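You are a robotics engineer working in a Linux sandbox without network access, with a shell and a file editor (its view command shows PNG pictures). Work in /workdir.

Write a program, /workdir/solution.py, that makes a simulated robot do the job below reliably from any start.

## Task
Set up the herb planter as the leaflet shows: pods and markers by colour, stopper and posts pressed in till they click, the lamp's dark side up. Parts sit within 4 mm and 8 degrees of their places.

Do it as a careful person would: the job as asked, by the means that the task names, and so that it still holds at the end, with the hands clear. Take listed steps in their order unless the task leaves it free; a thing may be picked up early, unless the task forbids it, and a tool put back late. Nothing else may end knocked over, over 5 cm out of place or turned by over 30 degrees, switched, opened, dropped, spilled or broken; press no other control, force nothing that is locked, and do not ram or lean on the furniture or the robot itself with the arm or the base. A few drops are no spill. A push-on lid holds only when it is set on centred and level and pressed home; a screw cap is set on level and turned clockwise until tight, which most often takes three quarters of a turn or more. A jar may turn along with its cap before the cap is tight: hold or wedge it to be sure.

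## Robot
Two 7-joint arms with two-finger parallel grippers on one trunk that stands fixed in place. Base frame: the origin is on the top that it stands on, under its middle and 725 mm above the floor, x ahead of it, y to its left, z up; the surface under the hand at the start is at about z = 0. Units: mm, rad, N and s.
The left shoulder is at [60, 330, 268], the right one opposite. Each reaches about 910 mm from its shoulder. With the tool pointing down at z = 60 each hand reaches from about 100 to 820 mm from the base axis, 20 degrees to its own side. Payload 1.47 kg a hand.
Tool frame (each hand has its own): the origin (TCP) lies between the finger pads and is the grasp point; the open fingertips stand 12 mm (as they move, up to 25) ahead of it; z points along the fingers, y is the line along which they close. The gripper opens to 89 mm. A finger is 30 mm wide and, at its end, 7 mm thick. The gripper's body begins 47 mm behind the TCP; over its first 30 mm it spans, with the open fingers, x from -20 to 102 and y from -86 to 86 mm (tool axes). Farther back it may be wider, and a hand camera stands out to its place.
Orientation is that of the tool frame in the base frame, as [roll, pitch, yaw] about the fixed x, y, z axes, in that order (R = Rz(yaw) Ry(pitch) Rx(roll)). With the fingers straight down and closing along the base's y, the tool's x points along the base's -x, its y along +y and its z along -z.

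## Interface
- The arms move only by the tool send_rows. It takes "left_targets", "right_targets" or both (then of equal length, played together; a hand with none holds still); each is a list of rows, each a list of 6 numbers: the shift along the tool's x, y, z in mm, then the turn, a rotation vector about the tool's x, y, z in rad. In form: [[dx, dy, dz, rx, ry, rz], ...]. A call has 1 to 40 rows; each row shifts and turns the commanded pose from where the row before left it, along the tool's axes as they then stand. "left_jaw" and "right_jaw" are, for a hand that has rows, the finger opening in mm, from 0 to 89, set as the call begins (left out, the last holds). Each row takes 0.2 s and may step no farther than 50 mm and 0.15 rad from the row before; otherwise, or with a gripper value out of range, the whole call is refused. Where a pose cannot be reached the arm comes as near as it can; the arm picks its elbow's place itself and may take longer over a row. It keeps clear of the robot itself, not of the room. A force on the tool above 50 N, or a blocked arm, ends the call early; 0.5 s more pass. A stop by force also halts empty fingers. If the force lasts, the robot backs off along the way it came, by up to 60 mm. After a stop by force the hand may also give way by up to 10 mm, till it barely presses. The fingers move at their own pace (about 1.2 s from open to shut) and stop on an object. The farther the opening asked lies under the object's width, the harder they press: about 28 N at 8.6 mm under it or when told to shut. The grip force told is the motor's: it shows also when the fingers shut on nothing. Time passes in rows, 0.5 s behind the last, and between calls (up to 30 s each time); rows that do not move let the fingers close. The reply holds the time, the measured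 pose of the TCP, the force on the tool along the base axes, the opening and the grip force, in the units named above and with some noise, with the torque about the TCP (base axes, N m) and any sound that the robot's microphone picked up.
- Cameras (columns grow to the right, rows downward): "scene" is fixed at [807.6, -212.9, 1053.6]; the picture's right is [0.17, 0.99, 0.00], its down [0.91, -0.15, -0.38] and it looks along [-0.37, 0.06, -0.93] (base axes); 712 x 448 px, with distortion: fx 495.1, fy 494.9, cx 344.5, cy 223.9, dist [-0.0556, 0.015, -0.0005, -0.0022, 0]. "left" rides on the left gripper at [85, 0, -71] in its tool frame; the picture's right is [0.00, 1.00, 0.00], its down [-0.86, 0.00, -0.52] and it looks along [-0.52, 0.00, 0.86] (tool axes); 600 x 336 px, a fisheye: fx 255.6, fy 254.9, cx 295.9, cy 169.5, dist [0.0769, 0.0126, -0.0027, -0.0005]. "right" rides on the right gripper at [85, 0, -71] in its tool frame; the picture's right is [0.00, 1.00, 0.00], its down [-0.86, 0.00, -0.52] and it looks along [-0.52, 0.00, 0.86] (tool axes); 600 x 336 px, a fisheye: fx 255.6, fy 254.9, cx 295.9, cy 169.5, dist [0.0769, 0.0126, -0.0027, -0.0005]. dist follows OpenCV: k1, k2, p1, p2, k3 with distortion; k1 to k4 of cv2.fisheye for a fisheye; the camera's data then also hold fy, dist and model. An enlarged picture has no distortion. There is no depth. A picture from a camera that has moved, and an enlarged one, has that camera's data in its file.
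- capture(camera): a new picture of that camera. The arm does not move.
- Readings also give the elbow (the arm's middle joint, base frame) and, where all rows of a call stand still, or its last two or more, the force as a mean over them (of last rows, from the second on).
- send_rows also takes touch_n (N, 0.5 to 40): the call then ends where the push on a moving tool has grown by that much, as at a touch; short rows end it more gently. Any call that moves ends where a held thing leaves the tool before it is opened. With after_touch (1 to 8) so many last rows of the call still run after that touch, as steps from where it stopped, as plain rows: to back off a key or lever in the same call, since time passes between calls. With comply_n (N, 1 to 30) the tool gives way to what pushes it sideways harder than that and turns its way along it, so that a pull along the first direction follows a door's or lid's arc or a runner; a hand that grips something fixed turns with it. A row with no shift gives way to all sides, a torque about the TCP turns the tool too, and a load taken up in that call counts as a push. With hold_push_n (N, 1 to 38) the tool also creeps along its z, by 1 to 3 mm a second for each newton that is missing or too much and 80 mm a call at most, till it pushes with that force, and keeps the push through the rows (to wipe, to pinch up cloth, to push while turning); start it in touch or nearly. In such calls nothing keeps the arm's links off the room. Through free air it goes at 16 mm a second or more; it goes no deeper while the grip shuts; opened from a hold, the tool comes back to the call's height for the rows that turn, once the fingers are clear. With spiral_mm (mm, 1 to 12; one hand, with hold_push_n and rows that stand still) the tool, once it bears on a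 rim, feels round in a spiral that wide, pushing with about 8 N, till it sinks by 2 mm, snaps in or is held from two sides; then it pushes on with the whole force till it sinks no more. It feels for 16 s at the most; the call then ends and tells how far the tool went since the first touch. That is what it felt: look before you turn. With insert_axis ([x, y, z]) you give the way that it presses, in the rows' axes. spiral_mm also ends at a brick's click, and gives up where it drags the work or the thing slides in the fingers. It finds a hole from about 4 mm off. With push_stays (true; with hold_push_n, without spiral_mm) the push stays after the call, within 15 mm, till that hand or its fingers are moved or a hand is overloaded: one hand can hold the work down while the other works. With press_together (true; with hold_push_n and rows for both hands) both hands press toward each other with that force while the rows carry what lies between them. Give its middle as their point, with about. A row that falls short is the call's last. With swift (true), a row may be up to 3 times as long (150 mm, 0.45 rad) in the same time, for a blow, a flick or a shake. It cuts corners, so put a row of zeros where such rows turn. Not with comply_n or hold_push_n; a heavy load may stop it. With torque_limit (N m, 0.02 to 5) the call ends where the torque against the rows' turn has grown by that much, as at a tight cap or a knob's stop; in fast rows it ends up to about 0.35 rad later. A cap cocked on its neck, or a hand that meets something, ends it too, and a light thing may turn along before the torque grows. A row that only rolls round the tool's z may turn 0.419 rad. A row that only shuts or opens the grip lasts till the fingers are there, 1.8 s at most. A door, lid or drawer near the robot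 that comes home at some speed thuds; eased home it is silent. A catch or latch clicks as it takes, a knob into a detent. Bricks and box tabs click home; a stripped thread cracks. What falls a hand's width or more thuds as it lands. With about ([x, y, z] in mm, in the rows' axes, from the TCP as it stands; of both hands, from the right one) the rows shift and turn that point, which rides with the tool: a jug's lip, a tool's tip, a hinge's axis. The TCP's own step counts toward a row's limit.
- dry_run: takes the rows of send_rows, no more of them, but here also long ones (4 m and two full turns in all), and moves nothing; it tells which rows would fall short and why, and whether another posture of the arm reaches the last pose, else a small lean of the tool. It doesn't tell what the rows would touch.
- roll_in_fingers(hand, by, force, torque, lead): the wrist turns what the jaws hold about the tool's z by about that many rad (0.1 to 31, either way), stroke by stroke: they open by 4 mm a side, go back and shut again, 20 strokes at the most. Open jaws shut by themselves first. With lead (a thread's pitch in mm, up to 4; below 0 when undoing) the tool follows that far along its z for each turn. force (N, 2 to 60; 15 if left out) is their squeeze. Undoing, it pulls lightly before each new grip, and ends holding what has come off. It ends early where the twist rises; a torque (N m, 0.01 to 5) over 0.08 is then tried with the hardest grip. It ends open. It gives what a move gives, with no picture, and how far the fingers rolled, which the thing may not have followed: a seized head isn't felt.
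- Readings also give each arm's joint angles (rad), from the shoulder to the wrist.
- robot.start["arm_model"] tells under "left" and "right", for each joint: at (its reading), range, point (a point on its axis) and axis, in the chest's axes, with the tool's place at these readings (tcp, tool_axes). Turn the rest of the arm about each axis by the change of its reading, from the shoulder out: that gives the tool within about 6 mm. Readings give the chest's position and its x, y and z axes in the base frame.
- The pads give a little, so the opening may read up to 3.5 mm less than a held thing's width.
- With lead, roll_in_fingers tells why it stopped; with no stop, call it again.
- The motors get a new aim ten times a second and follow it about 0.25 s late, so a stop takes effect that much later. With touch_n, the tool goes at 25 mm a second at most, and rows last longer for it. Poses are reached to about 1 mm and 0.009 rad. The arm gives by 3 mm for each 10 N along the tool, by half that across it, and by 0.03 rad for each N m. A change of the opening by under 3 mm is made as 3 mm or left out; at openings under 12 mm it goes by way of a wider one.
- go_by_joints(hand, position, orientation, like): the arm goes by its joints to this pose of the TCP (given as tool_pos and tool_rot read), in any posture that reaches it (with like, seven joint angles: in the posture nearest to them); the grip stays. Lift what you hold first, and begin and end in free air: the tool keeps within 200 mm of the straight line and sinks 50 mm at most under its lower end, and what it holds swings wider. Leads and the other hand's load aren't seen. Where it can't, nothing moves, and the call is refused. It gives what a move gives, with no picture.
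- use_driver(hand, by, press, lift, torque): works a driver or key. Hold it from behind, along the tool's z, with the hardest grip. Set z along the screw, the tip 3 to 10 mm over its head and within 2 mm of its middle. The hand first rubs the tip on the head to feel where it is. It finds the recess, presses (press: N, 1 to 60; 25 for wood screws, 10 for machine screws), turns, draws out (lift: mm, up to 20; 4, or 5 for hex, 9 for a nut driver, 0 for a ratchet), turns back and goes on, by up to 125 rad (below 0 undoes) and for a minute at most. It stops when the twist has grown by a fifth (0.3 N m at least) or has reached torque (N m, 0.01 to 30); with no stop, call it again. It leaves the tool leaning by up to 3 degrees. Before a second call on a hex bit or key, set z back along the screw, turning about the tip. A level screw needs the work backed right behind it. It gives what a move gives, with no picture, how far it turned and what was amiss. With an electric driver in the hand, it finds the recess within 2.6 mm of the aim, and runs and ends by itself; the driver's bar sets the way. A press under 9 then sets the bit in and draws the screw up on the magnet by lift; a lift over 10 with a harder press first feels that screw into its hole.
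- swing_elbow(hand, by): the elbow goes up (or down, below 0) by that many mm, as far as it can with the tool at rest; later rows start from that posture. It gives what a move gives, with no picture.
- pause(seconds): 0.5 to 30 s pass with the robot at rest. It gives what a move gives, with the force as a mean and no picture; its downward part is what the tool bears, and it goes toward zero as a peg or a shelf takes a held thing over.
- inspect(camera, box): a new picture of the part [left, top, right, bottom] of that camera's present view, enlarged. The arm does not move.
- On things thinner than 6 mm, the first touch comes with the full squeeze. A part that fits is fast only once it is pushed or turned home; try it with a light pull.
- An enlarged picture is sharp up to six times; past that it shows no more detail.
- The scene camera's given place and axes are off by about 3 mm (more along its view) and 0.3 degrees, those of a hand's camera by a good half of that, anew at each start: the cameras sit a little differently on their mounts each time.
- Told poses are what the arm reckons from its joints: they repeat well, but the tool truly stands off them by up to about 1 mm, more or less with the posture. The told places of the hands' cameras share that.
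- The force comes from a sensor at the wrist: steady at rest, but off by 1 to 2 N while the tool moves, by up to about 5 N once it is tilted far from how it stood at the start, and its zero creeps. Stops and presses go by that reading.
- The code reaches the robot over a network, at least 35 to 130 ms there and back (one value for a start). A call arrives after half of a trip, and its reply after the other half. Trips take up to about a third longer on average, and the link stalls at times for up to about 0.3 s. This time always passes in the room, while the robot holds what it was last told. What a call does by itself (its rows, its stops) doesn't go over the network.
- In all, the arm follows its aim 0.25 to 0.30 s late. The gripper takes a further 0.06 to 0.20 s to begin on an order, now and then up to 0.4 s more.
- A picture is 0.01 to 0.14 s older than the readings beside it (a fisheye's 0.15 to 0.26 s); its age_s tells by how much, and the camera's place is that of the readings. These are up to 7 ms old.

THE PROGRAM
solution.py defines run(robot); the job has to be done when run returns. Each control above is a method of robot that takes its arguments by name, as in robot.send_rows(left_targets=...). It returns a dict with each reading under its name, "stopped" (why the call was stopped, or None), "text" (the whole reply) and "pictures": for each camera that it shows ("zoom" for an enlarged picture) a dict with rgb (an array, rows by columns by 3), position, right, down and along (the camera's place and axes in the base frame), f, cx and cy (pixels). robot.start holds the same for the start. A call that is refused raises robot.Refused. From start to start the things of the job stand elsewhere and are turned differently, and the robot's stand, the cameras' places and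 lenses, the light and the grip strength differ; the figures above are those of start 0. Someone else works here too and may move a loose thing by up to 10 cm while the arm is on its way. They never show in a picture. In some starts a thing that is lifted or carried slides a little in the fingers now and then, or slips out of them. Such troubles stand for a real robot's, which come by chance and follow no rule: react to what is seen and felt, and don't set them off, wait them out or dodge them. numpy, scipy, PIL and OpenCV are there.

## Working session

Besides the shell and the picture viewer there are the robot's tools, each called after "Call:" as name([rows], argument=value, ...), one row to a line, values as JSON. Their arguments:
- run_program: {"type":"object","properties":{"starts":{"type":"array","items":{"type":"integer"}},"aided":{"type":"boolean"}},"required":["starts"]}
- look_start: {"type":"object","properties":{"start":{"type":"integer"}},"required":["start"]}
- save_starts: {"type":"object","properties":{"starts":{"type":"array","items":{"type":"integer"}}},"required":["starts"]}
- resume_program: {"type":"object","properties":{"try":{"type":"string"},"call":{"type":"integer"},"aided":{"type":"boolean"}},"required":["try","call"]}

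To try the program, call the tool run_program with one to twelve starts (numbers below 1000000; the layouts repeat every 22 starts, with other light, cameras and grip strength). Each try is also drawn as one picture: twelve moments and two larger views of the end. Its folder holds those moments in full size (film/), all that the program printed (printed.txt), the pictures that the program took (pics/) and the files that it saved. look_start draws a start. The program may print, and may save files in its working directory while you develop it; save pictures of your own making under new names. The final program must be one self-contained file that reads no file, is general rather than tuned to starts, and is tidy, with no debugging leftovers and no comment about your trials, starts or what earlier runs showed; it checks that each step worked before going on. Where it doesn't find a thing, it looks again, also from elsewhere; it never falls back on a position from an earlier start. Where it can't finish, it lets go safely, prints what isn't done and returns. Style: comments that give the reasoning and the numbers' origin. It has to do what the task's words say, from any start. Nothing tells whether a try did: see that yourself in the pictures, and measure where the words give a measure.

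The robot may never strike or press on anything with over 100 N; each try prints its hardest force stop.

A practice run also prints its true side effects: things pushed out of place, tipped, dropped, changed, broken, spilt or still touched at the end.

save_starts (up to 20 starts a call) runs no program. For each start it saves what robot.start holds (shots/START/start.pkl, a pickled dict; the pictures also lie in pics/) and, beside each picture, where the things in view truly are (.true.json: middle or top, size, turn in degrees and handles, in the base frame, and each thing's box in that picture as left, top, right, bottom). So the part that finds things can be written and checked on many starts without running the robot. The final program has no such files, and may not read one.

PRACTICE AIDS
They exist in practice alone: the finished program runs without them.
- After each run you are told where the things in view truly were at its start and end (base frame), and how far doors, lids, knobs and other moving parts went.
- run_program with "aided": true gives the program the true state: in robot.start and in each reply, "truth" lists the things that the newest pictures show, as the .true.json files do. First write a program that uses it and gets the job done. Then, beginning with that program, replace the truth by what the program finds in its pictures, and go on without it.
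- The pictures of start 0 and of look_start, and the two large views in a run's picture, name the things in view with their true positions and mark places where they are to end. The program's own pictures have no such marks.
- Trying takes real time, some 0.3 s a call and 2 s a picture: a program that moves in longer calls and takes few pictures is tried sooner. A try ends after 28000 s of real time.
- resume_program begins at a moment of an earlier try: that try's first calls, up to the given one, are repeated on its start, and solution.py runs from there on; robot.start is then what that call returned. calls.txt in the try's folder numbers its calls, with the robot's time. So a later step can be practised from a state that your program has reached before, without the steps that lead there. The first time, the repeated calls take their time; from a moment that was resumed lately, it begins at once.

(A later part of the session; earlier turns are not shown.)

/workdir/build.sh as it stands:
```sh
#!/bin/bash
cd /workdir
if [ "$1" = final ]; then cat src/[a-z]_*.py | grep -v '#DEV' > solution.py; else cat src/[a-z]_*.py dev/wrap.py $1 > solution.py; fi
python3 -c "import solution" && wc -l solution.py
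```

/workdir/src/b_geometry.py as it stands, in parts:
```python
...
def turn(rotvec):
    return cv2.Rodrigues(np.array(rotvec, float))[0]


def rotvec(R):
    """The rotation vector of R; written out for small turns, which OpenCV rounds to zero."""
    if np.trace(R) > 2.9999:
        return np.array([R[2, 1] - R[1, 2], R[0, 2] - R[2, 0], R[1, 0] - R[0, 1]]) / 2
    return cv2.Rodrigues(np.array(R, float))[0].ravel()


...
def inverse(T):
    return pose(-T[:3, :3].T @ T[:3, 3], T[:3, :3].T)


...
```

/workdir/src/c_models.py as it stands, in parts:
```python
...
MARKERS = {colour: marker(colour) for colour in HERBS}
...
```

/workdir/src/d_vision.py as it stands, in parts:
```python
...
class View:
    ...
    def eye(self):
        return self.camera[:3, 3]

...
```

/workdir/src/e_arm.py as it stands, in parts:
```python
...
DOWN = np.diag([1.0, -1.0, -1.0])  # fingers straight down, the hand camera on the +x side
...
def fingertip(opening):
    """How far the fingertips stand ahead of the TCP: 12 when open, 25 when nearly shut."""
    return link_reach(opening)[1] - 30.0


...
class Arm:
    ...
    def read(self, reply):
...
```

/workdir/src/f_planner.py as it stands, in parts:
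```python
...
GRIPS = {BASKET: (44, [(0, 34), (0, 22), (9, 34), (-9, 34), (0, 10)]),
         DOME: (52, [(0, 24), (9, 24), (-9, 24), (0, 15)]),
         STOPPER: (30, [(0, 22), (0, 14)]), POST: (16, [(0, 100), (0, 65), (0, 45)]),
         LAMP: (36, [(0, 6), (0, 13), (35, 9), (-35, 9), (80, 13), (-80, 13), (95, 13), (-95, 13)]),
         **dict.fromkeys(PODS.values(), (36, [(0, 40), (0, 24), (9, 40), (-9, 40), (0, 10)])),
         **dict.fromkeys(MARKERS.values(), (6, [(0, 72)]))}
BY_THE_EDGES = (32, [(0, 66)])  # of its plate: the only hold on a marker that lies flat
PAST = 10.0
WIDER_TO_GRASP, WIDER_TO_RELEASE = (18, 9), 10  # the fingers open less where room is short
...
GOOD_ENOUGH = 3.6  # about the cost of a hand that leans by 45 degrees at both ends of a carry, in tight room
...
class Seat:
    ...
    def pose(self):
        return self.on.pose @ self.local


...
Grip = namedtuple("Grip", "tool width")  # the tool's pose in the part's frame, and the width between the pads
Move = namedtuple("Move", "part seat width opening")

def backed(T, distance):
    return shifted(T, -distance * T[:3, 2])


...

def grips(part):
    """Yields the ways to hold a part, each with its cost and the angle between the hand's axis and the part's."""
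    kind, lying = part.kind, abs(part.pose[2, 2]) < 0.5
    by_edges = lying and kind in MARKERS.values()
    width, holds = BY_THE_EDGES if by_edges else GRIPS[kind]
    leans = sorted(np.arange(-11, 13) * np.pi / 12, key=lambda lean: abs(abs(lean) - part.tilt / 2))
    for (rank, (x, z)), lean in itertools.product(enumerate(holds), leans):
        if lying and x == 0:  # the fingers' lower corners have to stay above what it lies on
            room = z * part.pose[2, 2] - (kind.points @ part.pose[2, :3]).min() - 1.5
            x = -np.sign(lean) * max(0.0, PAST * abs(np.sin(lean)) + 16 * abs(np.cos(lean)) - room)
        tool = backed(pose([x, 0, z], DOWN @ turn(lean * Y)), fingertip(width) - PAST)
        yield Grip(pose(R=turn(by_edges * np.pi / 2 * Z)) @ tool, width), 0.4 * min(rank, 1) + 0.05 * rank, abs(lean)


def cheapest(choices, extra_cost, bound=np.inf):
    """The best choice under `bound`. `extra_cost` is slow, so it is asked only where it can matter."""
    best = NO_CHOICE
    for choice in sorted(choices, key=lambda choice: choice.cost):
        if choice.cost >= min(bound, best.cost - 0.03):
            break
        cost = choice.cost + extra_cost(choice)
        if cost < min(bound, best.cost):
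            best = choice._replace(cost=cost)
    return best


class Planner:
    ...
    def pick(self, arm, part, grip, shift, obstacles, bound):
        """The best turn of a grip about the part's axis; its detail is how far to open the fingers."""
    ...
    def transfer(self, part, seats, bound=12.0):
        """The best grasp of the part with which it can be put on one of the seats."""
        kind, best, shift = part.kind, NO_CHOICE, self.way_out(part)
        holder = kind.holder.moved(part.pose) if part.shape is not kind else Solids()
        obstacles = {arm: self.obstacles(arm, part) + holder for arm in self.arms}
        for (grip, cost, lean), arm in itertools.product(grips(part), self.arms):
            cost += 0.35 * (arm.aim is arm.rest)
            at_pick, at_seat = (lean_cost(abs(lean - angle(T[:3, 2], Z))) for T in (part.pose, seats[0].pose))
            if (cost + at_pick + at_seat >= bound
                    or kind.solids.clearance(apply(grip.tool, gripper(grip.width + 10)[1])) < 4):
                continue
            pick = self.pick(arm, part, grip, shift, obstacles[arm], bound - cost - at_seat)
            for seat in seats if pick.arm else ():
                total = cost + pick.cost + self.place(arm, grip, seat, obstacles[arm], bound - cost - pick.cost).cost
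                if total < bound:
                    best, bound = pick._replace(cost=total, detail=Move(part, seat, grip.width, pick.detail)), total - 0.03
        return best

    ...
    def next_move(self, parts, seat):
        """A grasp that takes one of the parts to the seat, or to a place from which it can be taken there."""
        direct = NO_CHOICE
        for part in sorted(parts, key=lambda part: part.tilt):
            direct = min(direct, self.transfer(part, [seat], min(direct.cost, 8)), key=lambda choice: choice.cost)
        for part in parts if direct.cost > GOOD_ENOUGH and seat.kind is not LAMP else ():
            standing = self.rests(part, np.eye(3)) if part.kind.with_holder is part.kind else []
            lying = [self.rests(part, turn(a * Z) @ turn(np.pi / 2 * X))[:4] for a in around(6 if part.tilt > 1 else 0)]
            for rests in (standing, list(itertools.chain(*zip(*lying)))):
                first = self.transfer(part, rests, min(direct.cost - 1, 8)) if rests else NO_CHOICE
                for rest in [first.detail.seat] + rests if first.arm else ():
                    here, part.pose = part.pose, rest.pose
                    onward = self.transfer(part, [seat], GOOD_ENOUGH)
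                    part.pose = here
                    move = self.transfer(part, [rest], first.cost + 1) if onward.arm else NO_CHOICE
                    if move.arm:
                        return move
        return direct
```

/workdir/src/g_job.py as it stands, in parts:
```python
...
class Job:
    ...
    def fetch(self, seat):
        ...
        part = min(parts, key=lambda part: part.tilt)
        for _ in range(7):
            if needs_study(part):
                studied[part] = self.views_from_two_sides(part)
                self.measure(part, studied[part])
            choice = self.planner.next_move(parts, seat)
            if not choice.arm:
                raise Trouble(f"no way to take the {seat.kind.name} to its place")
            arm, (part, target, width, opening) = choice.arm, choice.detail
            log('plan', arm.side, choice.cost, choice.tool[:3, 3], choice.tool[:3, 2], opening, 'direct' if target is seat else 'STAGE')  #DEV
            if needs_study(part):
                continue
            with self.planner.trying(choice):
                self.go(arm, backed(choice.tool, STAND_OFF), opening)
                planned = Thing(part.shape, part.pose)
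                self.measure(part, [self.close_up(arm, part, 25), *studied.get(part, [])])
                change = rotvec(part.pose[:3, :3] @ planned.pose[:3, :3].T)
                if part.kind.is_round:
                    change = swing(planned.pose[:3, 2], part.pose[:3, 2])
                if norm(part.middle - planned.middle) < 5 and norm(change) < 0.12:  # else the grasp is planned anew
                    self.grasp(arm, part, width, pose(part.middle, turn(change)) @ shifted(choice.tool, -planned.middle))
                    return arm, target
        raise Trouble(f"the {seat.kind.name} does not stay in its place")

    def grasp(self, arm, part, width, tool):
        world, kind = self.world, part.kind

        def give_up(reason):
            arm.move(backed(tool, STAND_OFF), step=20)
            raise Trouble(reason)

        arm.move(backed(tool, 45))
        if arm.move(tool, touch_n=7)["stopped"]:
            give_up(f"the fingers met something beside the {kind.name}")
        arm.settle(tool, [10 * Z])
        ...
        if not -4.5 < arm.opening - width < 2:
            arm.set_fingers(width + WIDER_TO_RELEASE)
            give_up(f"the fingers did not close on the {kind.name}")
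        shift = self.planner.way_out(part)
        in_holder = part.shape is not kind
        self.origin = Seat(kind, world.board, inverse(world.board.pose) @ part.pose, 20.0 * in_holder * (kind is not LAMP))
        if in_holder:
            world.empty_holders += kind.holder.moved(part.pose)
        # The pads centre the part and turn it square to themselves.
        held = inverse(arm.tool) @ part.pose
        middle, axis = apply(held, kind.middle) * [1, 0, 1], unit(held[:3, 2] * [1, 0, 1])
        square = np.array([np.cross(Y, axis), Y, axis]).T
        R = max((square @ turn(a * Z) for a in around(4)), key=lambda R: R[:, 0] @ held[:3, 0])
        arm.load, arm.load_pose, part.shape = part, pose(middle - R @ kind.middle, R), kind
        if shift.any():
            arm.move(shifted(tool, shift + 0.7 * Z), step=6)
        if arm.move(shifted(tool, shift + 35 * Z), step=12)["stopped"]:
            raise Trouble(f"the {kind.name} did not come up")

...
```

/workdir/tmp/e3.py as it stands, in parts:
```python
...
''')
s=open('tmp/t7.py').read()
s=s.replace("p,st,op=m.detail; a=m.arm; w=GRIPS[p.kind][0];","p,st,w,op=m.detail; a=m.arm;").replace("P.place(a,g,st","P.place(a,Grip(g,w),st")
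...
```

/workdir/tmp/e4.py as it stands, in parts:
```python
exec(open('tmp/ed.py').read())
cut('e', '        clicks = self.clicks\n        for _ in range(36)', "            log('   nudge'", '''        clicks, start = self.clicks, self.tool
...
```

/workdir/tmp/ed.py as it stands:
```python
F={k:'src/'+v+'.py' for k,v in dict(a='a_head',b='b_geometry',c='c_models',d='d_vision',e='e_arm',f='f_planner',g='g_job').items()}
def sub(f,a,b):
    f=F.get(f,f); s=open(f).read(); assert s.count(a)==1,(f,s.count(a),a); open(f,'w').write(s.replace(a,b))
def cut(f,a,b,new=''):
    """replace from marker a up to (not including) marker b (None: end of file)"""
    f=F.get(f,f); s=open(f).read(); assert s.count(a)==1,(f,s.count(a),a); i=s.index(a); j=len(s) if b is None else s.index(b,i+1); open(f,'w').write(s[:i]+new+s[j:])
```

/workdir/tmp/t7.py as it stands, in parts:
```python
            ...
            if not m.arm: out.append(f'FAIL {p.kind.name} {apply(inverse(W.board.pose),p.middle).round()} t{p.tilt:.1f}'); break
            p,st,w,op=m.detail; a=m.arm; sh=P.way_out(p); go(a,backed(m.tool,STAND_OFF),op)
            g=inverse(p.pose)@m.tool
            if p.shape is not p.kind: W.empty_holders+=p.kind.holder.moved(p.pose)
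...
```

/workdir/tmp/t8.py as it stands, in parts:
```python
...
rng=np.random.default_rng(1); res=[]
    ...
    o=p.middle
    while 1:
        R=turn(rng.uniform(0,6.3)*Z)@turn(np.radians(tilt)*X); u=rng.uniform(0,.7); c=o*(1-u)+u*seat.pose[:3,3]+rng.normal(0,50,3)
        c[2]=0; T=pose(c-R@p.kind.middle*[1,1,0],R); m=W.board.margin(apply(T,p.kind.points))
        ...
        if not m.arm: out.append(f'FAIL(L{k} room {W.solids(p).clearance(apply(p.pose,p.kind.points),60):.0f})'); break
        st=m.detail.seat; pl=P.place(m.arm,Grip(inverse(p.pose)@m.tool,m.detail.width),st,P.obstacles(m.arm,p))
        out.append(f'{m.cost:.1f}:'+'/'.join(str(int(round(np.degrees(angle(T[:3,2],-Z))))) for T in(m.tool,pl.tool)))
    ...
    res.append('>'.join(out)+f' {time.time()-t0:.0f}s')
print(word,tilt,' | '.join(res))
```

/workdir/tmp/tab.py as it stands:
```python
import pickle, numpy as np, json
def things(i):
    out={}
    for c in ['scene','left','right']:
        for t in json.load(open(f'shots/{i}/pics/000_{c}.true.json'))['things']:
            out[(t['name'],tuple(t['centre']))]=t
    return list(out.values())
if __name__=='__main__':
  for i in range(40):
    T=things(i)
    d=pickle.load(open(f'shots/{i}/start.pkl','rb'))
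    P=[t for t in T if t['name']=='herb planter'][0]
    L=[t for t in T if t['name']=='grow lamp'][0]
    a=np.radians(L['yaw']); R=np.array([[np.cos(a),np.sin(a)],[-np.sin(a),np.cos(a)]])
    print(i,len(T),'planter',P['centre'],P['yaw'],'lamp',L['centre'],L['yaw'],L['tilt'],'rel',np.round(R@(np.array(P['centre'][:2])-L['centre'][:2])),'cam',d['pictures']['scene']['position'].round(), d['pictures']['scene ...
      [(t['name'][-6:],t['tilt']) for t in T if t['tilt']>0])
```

Call:
run_program(starts=[120,121,122,124,125,126], aided=true)

```text
start 120: the program ran to its end; ended at 414 s after 350 calls; force stops 0; side effects: none; picture: runs/021_start120/film.png
truly, at the start (base frame, mm): herb planter middle [535.0, 12.0, 42.0], turned 89.0 degrees; seed basket middle [488.0, -322.0, 34.0], turned 129.0 degrees; green seed pod middle [460.0, -221.0, 36.0], turned 89.0 degrees; seedling dome middle [658.0, 304.0, 31.0], turned 55.0 degrees; green herb marker middle [409.0, 315.0, 52.0], turned 89.0 degrees; seed basket middle [335.0, -373.0, 22.0], turned 166.0 degrees; purple seed pod middle [484.0, 201.0, 36.0], turned 87.0 degrees; seedling dome middle [649.0, 77.0, 31.0], turned -75.0 degrees; purple herb marker middle [533.0, 312.0, 52.0], turned 89.0 degrees; seed basket middle [626.0, -124.0, 34.0], turned -102.0 degrees; red seed pod middle [563.0, -198.0, 36.0], turned 26.0 degrees; seedling dome middle [611.0, 217.0, 31.0], turned -90.0 degrees; red herb marker middle [471.0, 314.0, 52.0], turned 89.0 degrees; grow lamp middle [416.0, 15.0, 59.0], turned 89.0 degrees; filler stopper middle [437.0, 265.0, 22.0], turned 89.0 degrees; lamp post middle [381.0, -164.0, 79.0], turned 89.0 degrees
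truly, at the end (base frame, mm): herb planter middle [535.0, 11.0, 42.0], turned 89.0 degrees; seed basket middle [546.0, -59.0, 62.0], turned 156.0 degrees; green seed pod middle [547.0, -59.0, 68.0], turned 85.0 degrees; seedling dome middle [658.0, 304.0, 31.0], turned 55.0 degrees; green herb marker middle [409.0, 316.0, 52.0], turned 89.0 degrees; seed basket middle [548.0, 82.0, 62.0], turned 124.0 degrees; purple seed pod middle [456.0, 171.0, 30.0], turned 132.0 degrees; seedling dome middle [649.0, 77.0, 31.0], turned -75.0 degrees; purple herb marker middle [533.0, 312.0, 52.0], turned 89.0 degrees; seed basket middle [547.0, 11.0, 62.0], turned -96.0 degrees; red seed pod middle [563.0, -198.0, 36.0], turned 26.0 degrees; seedling dome middle [611.0, 217.0, 31.0], turned -90.0 degrees; red herb marker middle [471.0, 314.0, 52.0], turned 89.0 degrees; grow lamp middle [415.0, 15.0, 59.0], turned 89.0 degrees; filler stopper middle [437.0, 265.0, 22.0], turned 89.0 degrees; lamp post middle [381.0, -164.0, 79.0], turned 89.0 degrees
Setback: test drop.
Setback: no way to take the purple pod to its place.
Setback: no way to take the purple pod to its place.
Setback: no way to take the purple pod to its place.
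Setback: no way to take the purple pod to its place.
Setback: no way to take the purple pod to its place.
Setback: no way to take the purple pod to its place.
GAVE UP purple pod

start 121: the program ran to its end; ended at 1151 s after 910 calls; force stops 0; side effects: none; picture: runs/021_start121/film.png
truly, at the start (base frame, mm): herb planter middle [530.0, 64.0, 42.0], turned 88.0 degrees; seed basket middle [507.0, -246.0, 34.0], turned -158.0 degrees; green seed pod middle [475.0, -164.0, 36.0], turned -93.0 degrees; seedling dome middle [639.0, 83.0, 31.0], turned 131.0 degrees; green herb marker middle [405.0, 367.0, 52.0], turned 88.0 degrees; seed basket middle [404.0, -290.0, 28.0], turned -173.0 degrees; purple seed pod middle [483.0, 279.0, 36.0], turned 23.0 degrees; seedling dome middle [650.0, 185.0, 31.0], turned -151.0 degrees; purple herb marker middle [529.0, 364.0, 52.0], turned 88.0 degrees; seed basket middle [378.0, -167.0, 34.0], turned 88.0 degrees; red seed pod middle [558.0, -174.0, 36.0], turned -164.0 degrees; seedling dome middle [671.0, 358.0, 27.0], turned 70.0 degrees; red herb marker middle [467.0, 366.0, 52.0], turned 88.0 degrees; grow lamp middle [410.0, 67.0, 59.0], turned 88.0 degrees; filler stopper middle [432.0, 317.0, 22.0], turned 88.0 degrees; lamp post middle [375.0, -112.0, 79.0], turned 88.0 degrees
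truly, at the end (base frame, mm): herb planter middle [530.0, 64.0, 42.0], turned 88.0 degrees; seed basket middle [540.0, -6.0, 62.0], turned -146.0 degrees; green seed pod middle [539.0, -5.0, 68.0], turned -81.0 degrees; seedling dome middle [543.0, 63.0, 91.0], turned 97.0 degrees; green herb marker middle [498.0, 29.0, 80.0], turned -92.0 degrees; seed basket middle [542.0, 63.0, 62.0], turned -62.0 degrees; purple seed pod middle [543.0, 63.0, 68.0], turned 38.0 degrees; seedling dome middle [540.0, -7.0, 91.0], turned -177.0 degrees; purple herb marker middle [502.0, 98.0, 80.0], turned 88.0 degrees; seed basket middle [545.0, 134.0, 62.0], turned 73.0 degrees; red seed pod middle [545.0, 134.0, 68.0], turned -150.0 degrees; seedling dome middle [545.0, 132.0, 91.0], turned 12.0 degrees; red herb marker middle [502.0, 169.0, 80.0], turned -92.0 degrees; grow lamp middle [410.0, 67.0, 59.0], turned 88.0 degrees; filler stopper middle [548.0, -65.0, 74.0], turned 40.0 degrees; lamp post middle [504.0, -70.0, 107.0], turned 98.0 degrees
Setback: test drop.
Setback: the dome does not go in.
Setback: test drop.
Setback: test drop.
Setback: test drop.
Setback: the post is no longer where it was.
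Setback: the post is no longer where it was.
Setback: no free path for the right hand.
Setback: the post is no longer where it was.
Setback: the post is no longer where it was.
Setback: the post is no longer where it was.
Setback: no way to take the post to its place.
Setback: no way to take the post to its place.
Setback: no way to take the post to its place.
Setback: no way to take the post to its place.
Setback: no way to take the post to its place.
GAVE UP post

start 122: the program ran to its end; ended at 401 s after 333 calls; force stops 0; side effects: none; picture: runs/021_start122/film.png
truly, at the start (base frame, mm): herb planter middle [540.0, -69.0, 42.0], turned 135.0 degrees; seed basket middle [676.0, -368.0, 34.0], turned -22.0 degrees; green seed pod middle [656.0, -257.0, 36.0], turned 69.0 degrees; seedling dome middle [567.0, 60.0, 31.0], turned 65.0 degrees; green herb marker middle [233.0, 48.0, 52.0], turned 135.0 degrees; seed basket middle [791.0, -389.0, 22.0], turned -162.0 degrees; purple seed pod middle [349.0, 23.0, 36.0], turned 135.0 degrees; seedling dome middle [407.0, 91.0, 31.0], turned 57.0 degrees; purple herb marker middle [320.0, 136.0, 52.0], turned 135.0 degrees; seed basket middle [605.0, -337.0, 34.0], turned 135.0 degrees; red seed pod middle [740.0, -231.0, 36.0], turned -84.0 degrees; seedling dome middle [484.0, 128.0, 31.0], turned 147.0 degrees; red herb marker middle [277.0, 92.0, 52.0], turned 135.0 degrees; grow lamp middle [456.0, -154.0, 59.0], turned 135.0 degrees; filler stopper middle [289.0, 33.0, 22.0], turned 135.0 degrees; lamp post middle [562.0, -302.0, 79.0], turned 135.0 degrees
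truly, at the end (base frame, mm): herb planter middle [540.0, -69.0, 42.0], turned 135.0 degrees; seed basket middle [599.0, -109.0, 62.0], turned -1.0 degrees; green seed pod middle [600.0, -109.0, 68.0], turned 72.0 degrees; seedling dome middle [567.0, 60.0, 31.0], turned 65.0 degrees; green herb marker middle [233.0, 48.0, 52.0], turned 135.0 degrees; seed basket middle [498.0, -10.0, 62.0], turned -96.0 degrees; purple seed pod middle [382.0, -23.0, 30.0], turned 180.0 degrees; seedling dome middle [407.0, 91.0, 31.0], turned 57.0 degrees; purple herb marker middle [320.0, 136.0, 52.0], turned 135.0 degrees; seed basket middle [549.0, -61.0, 62.0], turned 41.0 degrees; red seed pod middle [740.0, -231.0, 36.0], turned -84.0 degrees; seedling dome middle [484.0, 128.0, 31.0], turned 147.0 degrees; red herb marker middle [277.0, 92.0, 52.0], turned 135.0 degrees; grow lamp middle [456.0, -154.0, 59.0], turned 135.0 degrees; filler stopper middle [289.0, 33.0, 22.0], turned 135.0 degrees; lamp post middle [562.0, -302.0, 79.0], turned 135.0 degrees
Setback: test drop.
Setback: no way to take the purple pod to its place.
Setback: no way to take the purple pod to its place.
Setback: no way to take the purple pod to its place.
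Setback: no way to take the purple pod to its place.
Setback: no way to take the purple pod to its place.
Setback: no way to take the purple pod to its place.
GAVE UP purple pod

start 124: the program ran to its end; ended at 715 s after 572 calls; force stops 0; side effects: none; picture: runs/021_start124/film.png
truly, at the start (base frame, mm): herb planter middle [530.0, -150.0, 42.0], turned 90.0 degrees; seed basket middle [462.0, -511.0, 28.0], turned -146.0 degrees; green seed pod middle [460.0, -385.0, 36.0], turned 90.0 degrees; seedling dome middle [660.0, 194.0, 25.0], turned 90.0 degrees; green herb marker middle [396.0, 150.0, 52.0], turned 90.0 degrees; seed basket middle [344.0, -512.0, 27.0], turned 146.0 degrees; purple seed pod middle [480.0, 42.0, 36.0], turned 68.0 degrees; seedling dome middle [636.0, 28.0, 31.0], turned -64.0 degrees; purple herb marker middle [520.0, 150.0, 52.0], turned 90.0 degrees; seed basket middle [405.0, -392.0, 34.0], turned 97.0 degrees; red seed pod middle [588.0, -388.0, 36.0], turned -79.0 degrees; seedling dome middle [667.0, -165.0, 26.0], turned 26.0 degrees; red herb marker middle [458.0, 150.0, 52.0], turned 90.0 degrees; grow lamp middle [410.0, -150.0, 59.0], turned 90.0 degrees; filler stopper middle [425.0, 100.0, 22.0], turned 90.0 degrees; lamp post middle [380.0, -330.0, 79.0], turned 90.0 degrees
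truly, at the end (base frame, mm): herb planter middle [530.0, -150.0, 42.0], turned 90.0 degrees; seed basket middle [543.0, -80.0, 62.0], turned -84.0 degrees; green seed pod middle [544.0, -219.0, 68.0], turned 131.0 degrees; seedling dome middle [543.0, -80.0, 91.0], turned 7.0 degrees; green herb marker middle [467.0, -34.0, 15.0], turned -3.0 degrees; seed basket middle [543.0, -150.0, 62.0], turned -150.0 degrees; purple seed pod middle [544.0, -151.0, 68.0], turned -20.0 degrees; seedling dome middle [542.0, -219.0, 91.0], turned -45.0 degrees; purple herb marker middle [520.0, 150.0, 52.0], turned 90.0 degrees; seed basket middle [543.0, -219.0, 62.0], turned 141.0 degrees; red seed pod middle [544.0, -80.0, 68.0], turned -61.0 degrees; seedling dome middle [542.0, -150.0, 91.0], turned 130.0 degrees; red herb marker middle [458.0, 150.0, 52.0], turned 90.0 degrees; grow lamp middle [410.0, -150.0, 59.0], turned 90.0 degrees; filler stopper middle [425.0, 100.0, 22.0], turned 90.0 degrees; lamp post middle [380.0, -330.0, 79.0], turned 90.0 degrees
Setback: test drop.
Setback: test drop.
Setback: no way to take the green marker to its place.
Setback: no way to take the green marker to its place.
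Setback: no way to take the green marker to its place.
Setback: no way to take the green marker to its place.
Setback: no way to take the green marker to its place.
Setback: no way to take the green marker to its place.
GAVE UP green marker

start 125: the program ran to its end; ended at 656 s after 535 calls; force stops 0; side effects: none; picture: runs/021_start125/film.png
truly, at the start (base frame, mm): herb planter middle [552.0, -156.0, 42.0], turned 135.0 degrees; seed basket middle [643.0, -454.0, 34.0], turned -25.0 degrees; green seed pod middle [653.0, -371.0, 36.0], turned -164.0 degrees; seedling dome middle [648.0, -61.0, 26.0], turned -61.0 degrees; green herb marker middle [245.0, -38.0, 52.0], turned 135.0 degrees; seed basket middle [734.0, -511.0, 22.0], turned -105.0 degrees; purple seed pod middle [382.0, -31.0, 36.0], turned -24.0 degrees; seedling dome middle [404.0, 117.0, 31.0], turned -74.0 degrees; purple herb marker middle [332.0, 49.0, 52.0], turned 135.0 degrees; seed basket middle [696.0, -139.0, 34.0], turned -163.0 degrees; red seed pod middle [759.0, -243.0, 36.0], turned -109.0 degrees; seedling dome middle [434.0, 13.0, 31.0], turned 150.0 degrees; red herb marker middle [288.0, 6.0, 52.0], turned 135.0 degrees; grow lamp middle [467.0, -240.0, 59.0], turned 135.0 degrees; filler stopper middle [301.0, -53.0, 22.0], turned 135.0 degrees; lamp post middle [573.0, -389.0, 79.0], turned 135.0 degrees
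truly, at the end (base frame, mm): herb planter middle [552.0, -156.0, 42.0], turned 135.0 degrees; seed basket middle [610.0, -196.0, 62.0], turned 3.0 degrees; green seed pod middle [611.0, -196.0, 68.0], turned -149.0 degrees; seedling dome middle [511.0, -97.0, 91.0], turned -110.0 degrees; green herb marker middle [272.0, -57.0, 15.0], turned -30.0 degrees; seed basket middle [511.0, -97.0, 62.0], turned -41.0 degrees; purple seed pod middle [561.0, -146.0, 68.0], turned -52.0 degrees; seedling dome middle [560.0, -147.0, 91.0], turned -144.0 degrees; purple herb marker middle [332.0, 49.0, 52.0], turned 135.0 degrees; seed basket middle [560.0, -147.0, 62.0], turned -140.0 degrees; red seed pod middle [512.0, -96.0, 68.0], turned -106.0 degrees; seedling dome middle [609.0, -197.0, 91.0], turned 53.0 degrees; red herb marker middle [289.0, 6.0, 52.0], turned 135.0 degrees; grow lamp middle [467.0, -240.0, 59.0], turned 135.0 degrees; filler stopper middle [301.0, -53.0, 22.0], turned 135.0 degrees; lamp post middle [573.0, -389.0, 79.0], turned 135.0 degrees
Setback: test drop.
Setback: test drop.
Setback: no way to take the green marker to its place.
Setback: no way to take the green marker to its place.
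Setback: no way to take the green marker to its place.
Setback: no way to take the green marker to its place.
Setback: no way to take the green marker to its place.
Setback: no way to take the green marker to its place.
GAVE UP green marker

start 126: the program ran to its end; ended at 622 s after 496 calls; force stops 0; side effects: none; picture: runs/021_start126/film.png
truly, at the start (base frame, mm): herb planter middle [530.0, -50.0, 42.0], turned 90.0 degrees; seed basket middle [501.0, -425.0, 22.0], turned -159.0 degrees; green seed pod middle [460.0, -285.0, 36.0], turned 90.0 degrees; seedling dome middle [335.0, 244.0, 26.0], turned -146.0 degrees; green herb marker middle [396.0, 250.0, 52.0], turned 90.0 degrees; seed basket middle [424.0, -406.0, 28.0], turned -40.0 degrees; purple seed pod middle [497.0, 180.0, 36.0], turned 69.0 degrees; seedling dome middle [644.0, 222.0, 31.0], turned 155.0 degrees; purple herb marker middle [520.0, 250.0, 52.0], turned 90.0 degrees; seed basket middle [373.0, -302.0, 34.0], turned 64.0 degrees; red seed pod middle [571.0, -318.0, 36.0], turned -41.0 degrees; seedling dome middle [626.0, -69.0, 31.0], turned -2.0 degrees; red herb marker middle [458.0, 250.0, 52.0], turned 90.0 degrees; grow lamp middle [410.0, -50.0, 59.0], turned 90.0 degrees; filler stopper middle [425.0, 200.0, 22.0], turned 90.0 degrees; lamp post middle [380.0, -230.0, 79.0], turned 90.0 degrees
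truly, at the end (base frame, mm): herb planter middle [530.0, -50.0, 42.0], turned 90.0 degrees; seed basket middle [543.0, -120.0, 62.0], turned -120.0 degrees; green seed pod middle [543.0, -120.0, 68.0], turned -2.0 degrees; seedling dome middle [542.0, -50.0, 91.0], turned -42.0 degrees; green herb marker middle [531.0, 89.0, 75.0], turned 67.0 degrees; seed basket middle [542.0, 20.0, 62.0], turned 59.0 degrees; purple seed pod middle [544.0, -49.0, 68.0], turned 41.0 degrees; seedling dome middle [542.0, 20.0, 91.0], turned 101.0 degrees; purple herb marker middle [520.0, 250.0, 52.0], turned 90.0 degrees; seed basket middle [543.0, -49.0, 62.0], turned 45.0 degrees; red seed pod middle [542.0, 19.0, 68.0], turned -3.0 degrees; seedling dome middle [542.0, -120.0, 91.0], turned 35.0 degrees; red herb marker middle [458.0, 250.0, 52.0], turned 90.0 degrees; grow lamp middle [410.0, -50.0, 59.0], turned 90.0 degrees; filler stopper middle [425.0, 200.0, 22.0], turned 90.0 degrees; lamp post middle [380.0, -230.0, 79.0], turned 90.0 degrees
Setback: test drop.
Setback: test drop.
Setback: no way to take the green marker to its place.
Setback: no way to take the green marker to its place.
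Setback: no way to take the green marker to its place.
Setback: no way to take the green marker to its place.
Setback: no way to take the green marker to its place.
Setback: no way to take the green marker to its place.
GAVE UP green marker
```

```bash
cd /workdir && for s in 120 122 124 125 126; do echo == $s; grep -E 'DROP|again|measure|TROUBLE' runs/021_start$s/log.txt | grep -A3 DROP | cut -c1-200; done; echo == 121; grep -E 'DROP|again|measure|TROUBLE| plan |sweep|down|grip' runs/021_start121/log.txt | sed -n '/DROP/,$p' | cut -c1-160 | head -100; cat tmp/show.py
```

```text
== 120
188 265s DROP pod [483.66 201.33 105.8 ]
190 267s TROUBLE test drop
207 272s again post [396. 216. 79.] t0.0
218 289s measure purple pod s0.61/139 moved [ 0.06 -0.86 1.04] T[ 0.5 -0.5 0.6] tilt 94/90
== 122
182 241s DROP pod [381.54 17.2 142.1 ]
184 244s TROUBLE test drop
199 251s again post [298. -30. 79.] t0.0
210 268s measure purple pod s0.63/144 moved [ 0.24 -0.57 1.04] T[ 1.5 -1. 0.6] tilt 92/90
== 124
287 398s DROP dome [ 610.05 -146.87 176.52]
289 401s TROUBLE test drop
304 407s again dome e2 tilt 25/16; post [384. 50. 79.] t0.0
315 425s measure dome s0.79/273 moved [-0.36 0.5 -0. ] T[-0.7 0.6 -0.5] tilt 0/0
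--
409 552s DROP marker [491.96 -17.67 203.7 ]
411 554s TROUBLE test drop
426 561s again MISSED green herb marker [467.0, -34.0, 15.0]; post [384. 50. 79.] t0.0; missing green marker
442 585s measure green marker s0.84/154 moved [-0.66 0.76 0.54] T[-0.2 -0.1 0.2] tilt 90/90 dyaw 0.3
== 125
194 257s DROP pod [ 757.56 -244.23 70.8 ]
196 260s TROUBLE test drop
211 268s again post [ 308. -116. 79.] t0.0
222 286s measure red pod s0.76/159 moved [0.6 0.57 1. ] T[ 0.3 -2.2 1. ] tilt 0/0
--
381 495s DROP marker [256.31 -40.87 160.5 ]
383 498s TROUBLE test drop
398 506s again post [ 308. -116. 79.] t0.0
410 528s measure green marker s0.97/151 moved [-0.02 0.11 0.79] T[-0. -0.1 0.6] tilt 90/90 dyaw 0.2
== 126
143 201s DROP pod [ 501.79 -225.14 120.2 ]
145 204s TROUBLE test drop
156 209s again MISSED grow lamp [410.0, -50.0, 59.0]; stopper e1 tilt 16/0; lamp [411. -78. 58.] t0.0; post [386. 149. 79.] t0.0
166 226s measure green pod s0.67/165 moved [ 0.22 -1.45 0.01] T[ 0.1 -0.2 0. ] tilt 0/0
--
375 495s DROP marker [489.26 82.78 192.2 ]
377 498s TROUBLE test drop
389 505s again MISSED grow lamp [410.0, -50.0, 59.0]; stopper e1 tilt 16/0; lamp [411. -78. 58.] t0.0; post [386. 149. 79.] t0.0
398 520s measure green marker s0.97/140 moved [-0.65 -0.72 0.07] T[ 0.3 -0.6 0.1] tilt 90/90 dyaw 0.3
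== 121
179 242s DROP pod [482.95 279.1 70.6 ]
181 244s TROUBLE test drop
192 250s again dome e3 tilt 33/23; post [391. 267. 79.] t0.0
203 267s measure purple pod s0.80/166 moved [ 0.42 -0.11 0.94] T[ 0.1 -0.2 0.9] tilt 1/0
203 267s plan left 0.62 [483.33 278.95 67.19] [-0.01 -0. -1. ] 54 direct
209 275s measure purple pod s0.73/253 moved [-0.02 0.14 -0.93] T[ 0.1 -0. 0. ] tilt 0/0
216 284s grip 34.70 25.60 [0.4 0.6 0.2]
226 298s down 12.45 11.08 False [0.4 0.1 0. ] T[-0.7 -0.4 0.4] tilt 0/0
232 303s plan left 1.10 [ 555.32 -172.01 65.77] [ 0.17 -0.19 -0.97] 54 direct
237 310s measure red pod s0.72/73 moved [-0.23 0.29 -0. ] T[-0.5 -0.5 -0. ] tilt 0/0
244 319s grip 34.70 25.40 [0. 0.3 0.1]
254 331s down 16.31 15.89 False [ 0.3 0.3 -0.2] T[-0.1 0.4 -0.7] tilt 0/0
260 336s plan left 0.22 [650.36 185.19 48.3 ] [ 0. -0. -1.] 70 direct
265 342s measure dome s0.71/141 moved [-0.56 -0.59 -0. ] T[-0.2 -0.4 -0.5] tilt 0/0
270 348s grip 50.80 28.40 [0.5 0.3 0.4]
277 358s down 0.00 -1.05 True [0.3 0.2 0.5] T[-0.2 -0.6 -0.9] tilt 0/0
288 375s plan left 0.25 [639.68 83.89 48.3 ] [ 0. -0. -1.] 70 direct
294 384s measure dome s0.72/141 moved [-1.1 -0.97 -0. ] T[-0.4 -0.1 -0.5] tilt 0/0
299 391s grip 50.80 28.20 [0.4 0.3 0.4]
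309 404s down 0.00 -0.50 True [0.4 0.5 0.8] T[ 0.2 -0.5 -0.9] tilt 0/0
332 433s measure dome s0.67/238 moved [ 1.22 1.75 -0.53] T[-0.5 -0.5 -0.3] tilt 23/23
332 433s plan left 0.55 [674.33 357.24 43.99] [-0.14 0.01 -0.99] 70 direct
337 439s measure dome s0.66/379 moved [ 0.15 0.27 -0.88] T[-0.3 -0.2 -1.2] tilt 20/23
345 449s grip 51.10 28.30 [0.3 0.5 0.3]
352 459s down 0.00 8.41 True [ 0.3 0.3 -0.3] T[ 0. -0.5 -2.8] tilt 0/1
355 462s TROUBLE the dome does not go in
364 467s again post [391. 267. 79.] t0.0
371 479s down 0.00 -1.64 True [0.5 0.3 0.8] T[-0.2 0.7 -1.8] tilt 0/1
386 498s plan left 0.29 [404.77 366.56 98.67] [-0. -0. -1.] 24 direct
391 503s measure green marker s0.68/85 moved [0.54 0.23 0. ] T[ 0.3 -0.2 -0. ] tilt 0/0 dyaw 0.8
399 512s grip 5.90 27.00 [ 0.1 0.2 -0.2]
410 530s down 0.00 -1.61 True [0.7 1.2 0.6] T[ 0. 0.7 -1.4] tilt 0/0 dyaw 0.3
416 535s plan left 0.30 [528.39 363.34 98.67] [-0. -0. -1.] 24 direct
422 543s measure purple marker s0.72/85 moved [ 1.1 -0.15 0. ] T[ 0.5 -0.8 -0. ] tilt 0/0 dyaw 0.6
427 550s grip 5.90 27.00 [0.3 0.4 0.1]
429 553s DROP marker [532.92 331.52 159.4 ]
431 555s TROUBLE test drop
442 561s again post [391. 267. 79.] t0.0
452 575s measure purple marker s0.95/154 moved [ 0.51 -0.14 0.37] T[-0.2 0.1 0.2] tilt 90/90 dyaw -0.5
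452 575s plan left 0.63 [603.97 325.09 41.35] [ 0.26 0.03 -0.97] 50 STAGE
455 581s measure purple marker s0.95/231 moved [-0.03 0.02 0.03] T[-0.3 0.2 0.3] tilt 90/90 dyaw -0.5
460 587s grip 31.90 27.90 [0.1 0.3 0.2]
469 600s down 0.00 0.44 True [0.1 0.6 0.4] T[ 0.6 -0.4 0.6] tilt 90/90 dyaw 0.0
481 615s measure purple marker s0.95/152 moved [ 0.16 -0.78 0.11] T[-0.3 -0.3 0.1] tilt 90/90 dyaw -0.1
481 615s plan right 2.37 [ 512.64 -233.72 41.96] [ 0. 0.71 -0.7 ] 50 direct
490 630s measure purple marker s0.89/227 moved [-0.08 -0.01 -0.15] T[-0.3 -0.3 -0. ] tilt 90/90 dyaw -0.1
498 639s grip 31.90 28.30 [-0.3 -0.2 0.9]
508 657s down 0.00 0.60 True [ 0.1 -1.4 1.3] T[0.1 0.1 0.4] tilt 0/1 dyaw 0.1
514 662s plan left 0.66 [466.5 365.06 98.67] [-0. -0. -1.] 24 direct
522 675s measure red marker s0.70/85 moved [ 0.79 -0.19 0. ] T[ 0.3 -1.1 -0. ] tilt 0/0 dyaw 0.7
530 684s grip 5.90 26.80 [ 0. 0.2 -0.3]
540 700s down 0.00 -0.01 True [-0.2 0.3 0.7] T[-0.2 0.5 -0. ] tilt 0/0 dyaw 0.5
546 705s plan left 0.76 [432.74 315.57 48.67] [ 0. -0. -1.] 48 direct
549 708s measure stopper s0.84/40 moved [-0.78 0.57 0. ] T[-0. -0.9 -0. ] tilt 0/0
554 715s grip 30.10 27.40 [0.1 0.5 0.4]
556 718s DROP stopper [477.39 264.55 143.4 ]
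558 720s TROUBLE test drop
570 727s again post [391. 267. 79.] t0.0
578 739s measure stopper s0.74/78 moved [-0.48 0.37 -0. ] T[-0.2 -0.6 -0. ] tilt 0/0
578 739s plan left 0.47 [477.83 264.37 48.67] [ 0. -0. -1.] 48 direct
581 745s measure stopper s0.73/118 moved [ 0.12 -0.16 -0. ] T[-0.1 -0.8 -0. ] tilt 0/0
586 752s grip 30.10 28.00 [-0.1 0.1 0.2]
594 762s down 0.00 0.65 True [-0.3 0.6 1.2] T[ 0.5 -0.4 -0.1] tilt 0/0
610 775s plan left 0.10 [391.07 266.8 126.99] [ 0. -0. -1.] 34 direct
613 780s measure post s0.70/91 moved [ 0.05 0.68 -0. ] T[ 16.1 379.5 -0. ] tilt 0/0
621 788s grip 16.10 27.20 [ 0.1 0.1 -0.1]
623 793s DROP post [493.4 84.77 220.9 ]
625 796s TROUBLE test drop
637 803s again post [272. -20. 67.] t0.0
648 826s measure post s0.17/2 moved [-46.49 82.55 -59.02] T[-149.8 174.4 -71. ] tilt 89/0
648 826s TROUBLE the post is no longer where it was
658 832s again post [229. 38. 67.] t0.0
669 855s measure post s0.00/0 moved [-39.91 11.07 -59. ] T[-185.8 160.7 -71. ] tilt 90/0
669 855s TROUBLE the post is no longer where it was
679 860s again post [217. 135. 67.] t0.0
686 879s TROUBLE no free path for the right hand
696 885s again post [217. 135. 67.] t0.0
708 901s measure post s0.00/0 moved [-59.37 -33.52 -59. ] T[-217.9 213.2 -71. ] tilt 90/0
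708 901s TROUBLE the post is no longer where it was
719 908s again post [712. 601. 8.] t1.4
729 928s measure post s0.62/184 moved [-0.52 -0.17 -0. ] T[-0.2 -0.1 -0. ] tilt 0/0
729 928s plan right 0.00 [ 374.76 -112.06 126.99] [-0. -0. -1.] 34 direct
733 933s measure post s0.60/278 moved [ 0.08 0. -0. ] T[-0.2 -0.1 -0. ] tilt 0/0
738 940s grip 15.50 27.50 [-0.3 -1. 0.4]
745 951s down 0.00 0.57 True [-0.8 -1.1 1.4] T[0.5 0.7 0.3] tilt 0/0
779 986s measure post s0.23/67 moved [ 10.69 -127.78 0.13] T[218.7 543.7 -98.9] tilt 97/0
779 986s TROUBLE the post is no longer where it was
789 992s again post [518. -63. 140.] t0.0
798 1018s measure post s0.09/5 moved [-164.43 49.64 -119.57] T[-150.9 57. -87. ] tilt 87/0
798 1018s TROUBLE the post is no longer where it was
808 1023s again missing post
813 1042s sweep [ 480. -150. 30.] missing post
819 1052s sweep [450. 150. 30.] post [456. 121. 18.] t1.6
827 1064s measure post s0.69/116 moved [-1.04 0.02 1.76] T[-48.7 191.4 -87.5] tilt 88/0
827 1064s TROUBLE no way to take the post to its place
837 1071s again post [455. 121. 20.] t1.5
848 1086s measure post s0.66/115 moved [-0.06 0.46 0.08] T[-48.8 191.9 -87.4] tilt 91/0
848 1086s TROUBLE no way to take the post to its place
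857 1092s again post [455. 122. 20.] t1.6
868 1107s measure post s0.68/123 moved [-0.08 0.24 0.57] T[-48.8 192.2 -86.8] tilt 90/0
# usage: show.py run_dir:n[:radius] ...   draws logged looks (first view n) around the fit
exec(open('/workdir/tmp/lib.py').read())
ims=[];cache={}
for a in sys.argv[3:]:
    d,n,*r=a.split(':'); d='runs/'+d.replace('_','_start'); L=cache.setdefault(d,looks(d)); n=int(n)
    l=max([l for l in L if max(v[0] for v in l.L['views'])<=n],key=lambda l:max(v[0] for v in l.L['views']))
    for v in l.views()[:2]:
        f=l.fits[:1]; rad=float(r[0]) if r else 50
        ims.append(draw(v,[(t.shape,t.pose) for t in f] if len(r)<2 else [],crop=(f[0].middle,rad) if f and rad else None))
mont(ims,int(sys.argv[1]),int(sys.argv[2]),'tmp/o.png')
```

```bash
cd /workdir && grep -E 'survey' runs/021_start126/log.txt | cut -c1-250; cat > tmp/e5.py <<'EOF'
exec(open('tmp/ed.py').read())
sub('f', 'Move = namedtuple("Move", "part seat width opening")', 'Move = namedtuple("Move", "part seat grip opening")')
sub('f', 'Move(part, seat, grip.width, pick.detail)', 'Move(part, seat, grip, pick.detail)')
sub('g', '(part, target, width, opening) =', '(part, target, grip, opening) =')
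sub('g', 'self.grasp(arm, part, width, pose(', 'self.grasp(arm, part, grip, pose(')
sub('g', '''    def grasp(self, arm, part, width, tool):
        world, kind = self.world, part.kind
''', '''    def grasp(self, arm, part, grip, tool):
        world, kind, width = self.world, part.kind, grip.width
''')
cut('g', '        # The pads centre the part', '        if shift.any():', '''        # The pads centre the part and turn it square to themselves, which undoes some of the hand's error.
        error = inverse(arm.tool) @ tool
        error = pose(error[:3, 3] * [1, 0, 1], turn(rotvec(error[:3, :3]) * Y))
        arm.load, arm.load_pose, part.shape = part, error @ inverse(grip.tool), kind
''')
s=open('tmp/t7.py').read().replace("p,st,w,op=m.detail; a=m.arm;","p,st,G,op=m.detail; w=G.width; a=m.arm;").replace("g=inverse(p.pose)@m.tool","g=G.tool"); open('tmp/t7.py','w').write(s)
s=open('tmp/t8.py').read().replace("Grip(inverse(p.pose)@m.tool,m.detail.width)","m.detail.grip")
s=s.replace("    while 1:\n","    u=max(0,rng.uniform(-.4,.9)); sg=35\n    while 1:\n        sg+=.3\n").replace(" u=rng.uniform(0,.7);","").replace("rng.normal(0,50,3)","rng.normal(0,sg,3)")
s=s.replace("print(word,tilt,' | '.join(res))","print(word,tilt,sum('FAIL' not in r for r in res),'/',len(res),' '.join(r for r in res if 'FAIL' in r).replace('FAIL',''))")
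open('tmp/t8.py','w').write(s)
EOF
python tmp/e5.py; ./build.sh; cat > tmp/b8.sh <<'EOF'
(for k in marker pod basket; do python tmp/t8.py $k 90 30; done) & (for k in post dome stopper; do python tmp/t8.py $k 90 30; done); wait
EOF
bash tmp/b8.sh
```

```text
52 60s survey MISSED grow lamp [410.0, -50.0, 59.0]; stopper e1 tilt 16/0; lamp [411. -78. 58.] t0.0; post [386. 149. 79.] t0.0 [-0.08 3.2 0.86]
1945 solution.py
marker 90.0 12 / 30 (L6 room 60) 2s (L20 room 24) 0s (L4 room 22) 0s (L7 room 10) 0s (L18 room 42) 0s (L7 room 23) 0s (L19 room 34) 0s (L3 room 12) 2s (L18 room 44) 0s (L9 room 4) 0s (L2 room 6) 0s (L19 room 18) 0s (L20 room 3) 0s (L4 room 6) 0s (L6 room 11) 0s (L4 room 13) 0s (L14 room 15) 0s (L5 room 7) 0s
post 90.0 27 / 30 (L10 room 11) 1s (L0 room 10) 11s (L15 room 23) 1s
dome 90.0 26 / 30 (L2 room 5) 2s (L3 room 12) 2s (L0 room 10) 2s (L3 room 9) 2s
pod 90.0 18 / 30 (L10 room 5) 3s (L0 room 2) 3s (L6 room 10) 3s (L1 room 5) 3s (L5 room 6) 2s (L12 room 5) 2s (L19 room 5) 3s (L1 room 5) 2s (L0 room 2) 4s (L2 room 5) 4s (L5 room 10) 4s (L7 room 1) 2s
stopper 90.0 3 / 30 (L10 room 4) 1s (L11 room 3) 1s (L9 room 13) 5s (L13 room 10) 1s (L0 room 3) 1s (L10 room 10) 1s (L15 room 4) 1s (L6 room 15) 1s (L1 room 19) 4s (L10 room 6) 1s (L20 room 12) 1s (L5 room 9) 1s (L0 room 5) 2s (L21 room 16) 7s (L0 room 6) 2s (L8 room 8) 10s (L4 room 51) 10s (L1 room 11) 2s (L11 room 27) 6s (L15 room 28) 5s (L15 room 17) 1s (L7 room 16) 1s (L14 room 6) 1s (L5 room 44) 4s (L8 room 5) 1s (L11 room 8) 4s (L18 room 14) 3s
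basket 90.0 23 / 30 (L13 room 2) 3s (L11 room 2) 3s (L0 room 14) 2s (L7 room 5) 2s (L0 room 2) 2s (L18 room 60) 1s (L6 room 5) 2s
```

```bash
cd /workdir && cat > tmp/e6.py <<'EOF'
exec(open('tmp/ed.py').read())
sub('f', '''BY_THE_EDGES = (32, [(0, 66)])  # of its plate: the only hold on a marker that lies flat
''', '''FLAT_MARKER_HOLDS = [(32, 0, 66), (6, 0, 40), (6, 0, 12)]  # (width, x, z): by its plate's edges, or by its stem
''')
cut('f', 'def grips(part):', 'def cheapest(', '''def grips(part):
    """Yields the ways to hold a part, each with its cost and the angle between the hand's axis and the part's."""
    kind, lying = part.kind, abs(part.pose[2, 2]) < 0.5
    flat = lying and kind in MARKERS.values()
    holds = FLAT_MARKER_HOLDS if flat else [(GRIPS[kind][0], x, z) for x, z in GRIPS[kind][1]]
    leans = sorted(np.arange(-11, 13) * np.pi / 12, key=lambda lean: abs(abs(lean) - part.tilt / 2))
    for (rank, (width, x, z)), lean in itertools.product(enumerate(holds), leans):
        if lying and x == 0:  # the fingers' lower corners have to stay above what it lies on
            room = z * part.pose[2, 2] - (kind.points @ part.pose[2, :3]).min() - 1.2
            x = -np.sign(lean) * max(0.0, PAST * abs(np.sin(lean)) + 16 * abs(np.cos(lean)) - room)
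        tool = pose(R=turn(flat * np.pi / 2 * Z)) @ pose([x, 0, z], DOWN @ turn(lean * Y))
        yield Grip(backed(tool, fingertip(width) - PAST), width), 0.4 * min(rank, 1) + 0.05 * rank, abs(lean)
    if lying and kind.size[2] <= 80:  # by its ends it cannot be stood up, but it can be taken out of a gap
        width = round(kind.size[2])
        tool = pose(kind.middle, turn(np.pi / 2 * X))
        for R in (np.eye(3), turn(np.pi * Z)):
            yield Grip(backed(tool @ pose(R=R), fingertip(width) - min(5, kind.size[1] / 2 - 1.2)), width), 0.6, np.pi / 2


''')
sub('f', '''            for rests in (standing, list(itertools.chain(*zip(*lying)))):
''', '''            for rests, then in ((standing, [seat]), (list(itertools.chain(*zip(*lying))), [seat, *standing])):
''')
sub('f', 'onward = self.transfer(part, [seat], GOOD_ENOUGH)', 'onward = self.transfer(part, then, GOOD_ENOUGH)')
EOF
python tmp/e6.py; ./build.sh; bash tmp/b8.sh
```

```text
1950 solution.py
marker 90.0 20 / 30 (L6 room 60) 3s (L20 room 24) 0s (L4 room 22) 1s (L18 room 42) 0s (L3 room 12) 5s (L19 room 18) 1s (L20 room 3) 0s (L4 room 6) 0s (L6 room 11) 1s (L5 room 7) 1s
post 90.0 27 / 30 (L10 room 11) 2s (L0 room 10) 13s (L15 room 23) 1s
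dome 90.0 30 / 30 
pod 90.0 21 / 30 (L10 room 5) 4s (L0 room 2) 3s (L1 room 5) 2s (L12 room 5) 2s (L19 room 5) 3s (L1 room 5) 3s (L0 room 2) 2s (L2 room 5) 3s (L7 room 1) 2s
stopper 90.0 15 / 30 (L10 room 4) 1s (L11 room 3) 1s (L13 room 10) 1s (L0 room 3) 1s (L15 room 4) 1s (L6 room 15) 1s (L10 room 6) 1s (L20 room 12) 1s (L0 room 5) 1s (L0 room 6) 1s (L1 room 11) 1s (L15 room 17) 1s (L7 room 16) 1s (L14 room 6) 1s (L8 room 5) 1s
basket 90.0 26 / 30 (L13 room 2) 2s (L11 room 2) 3s (L0 room 2) 2s (L18 room 60) 1s
```

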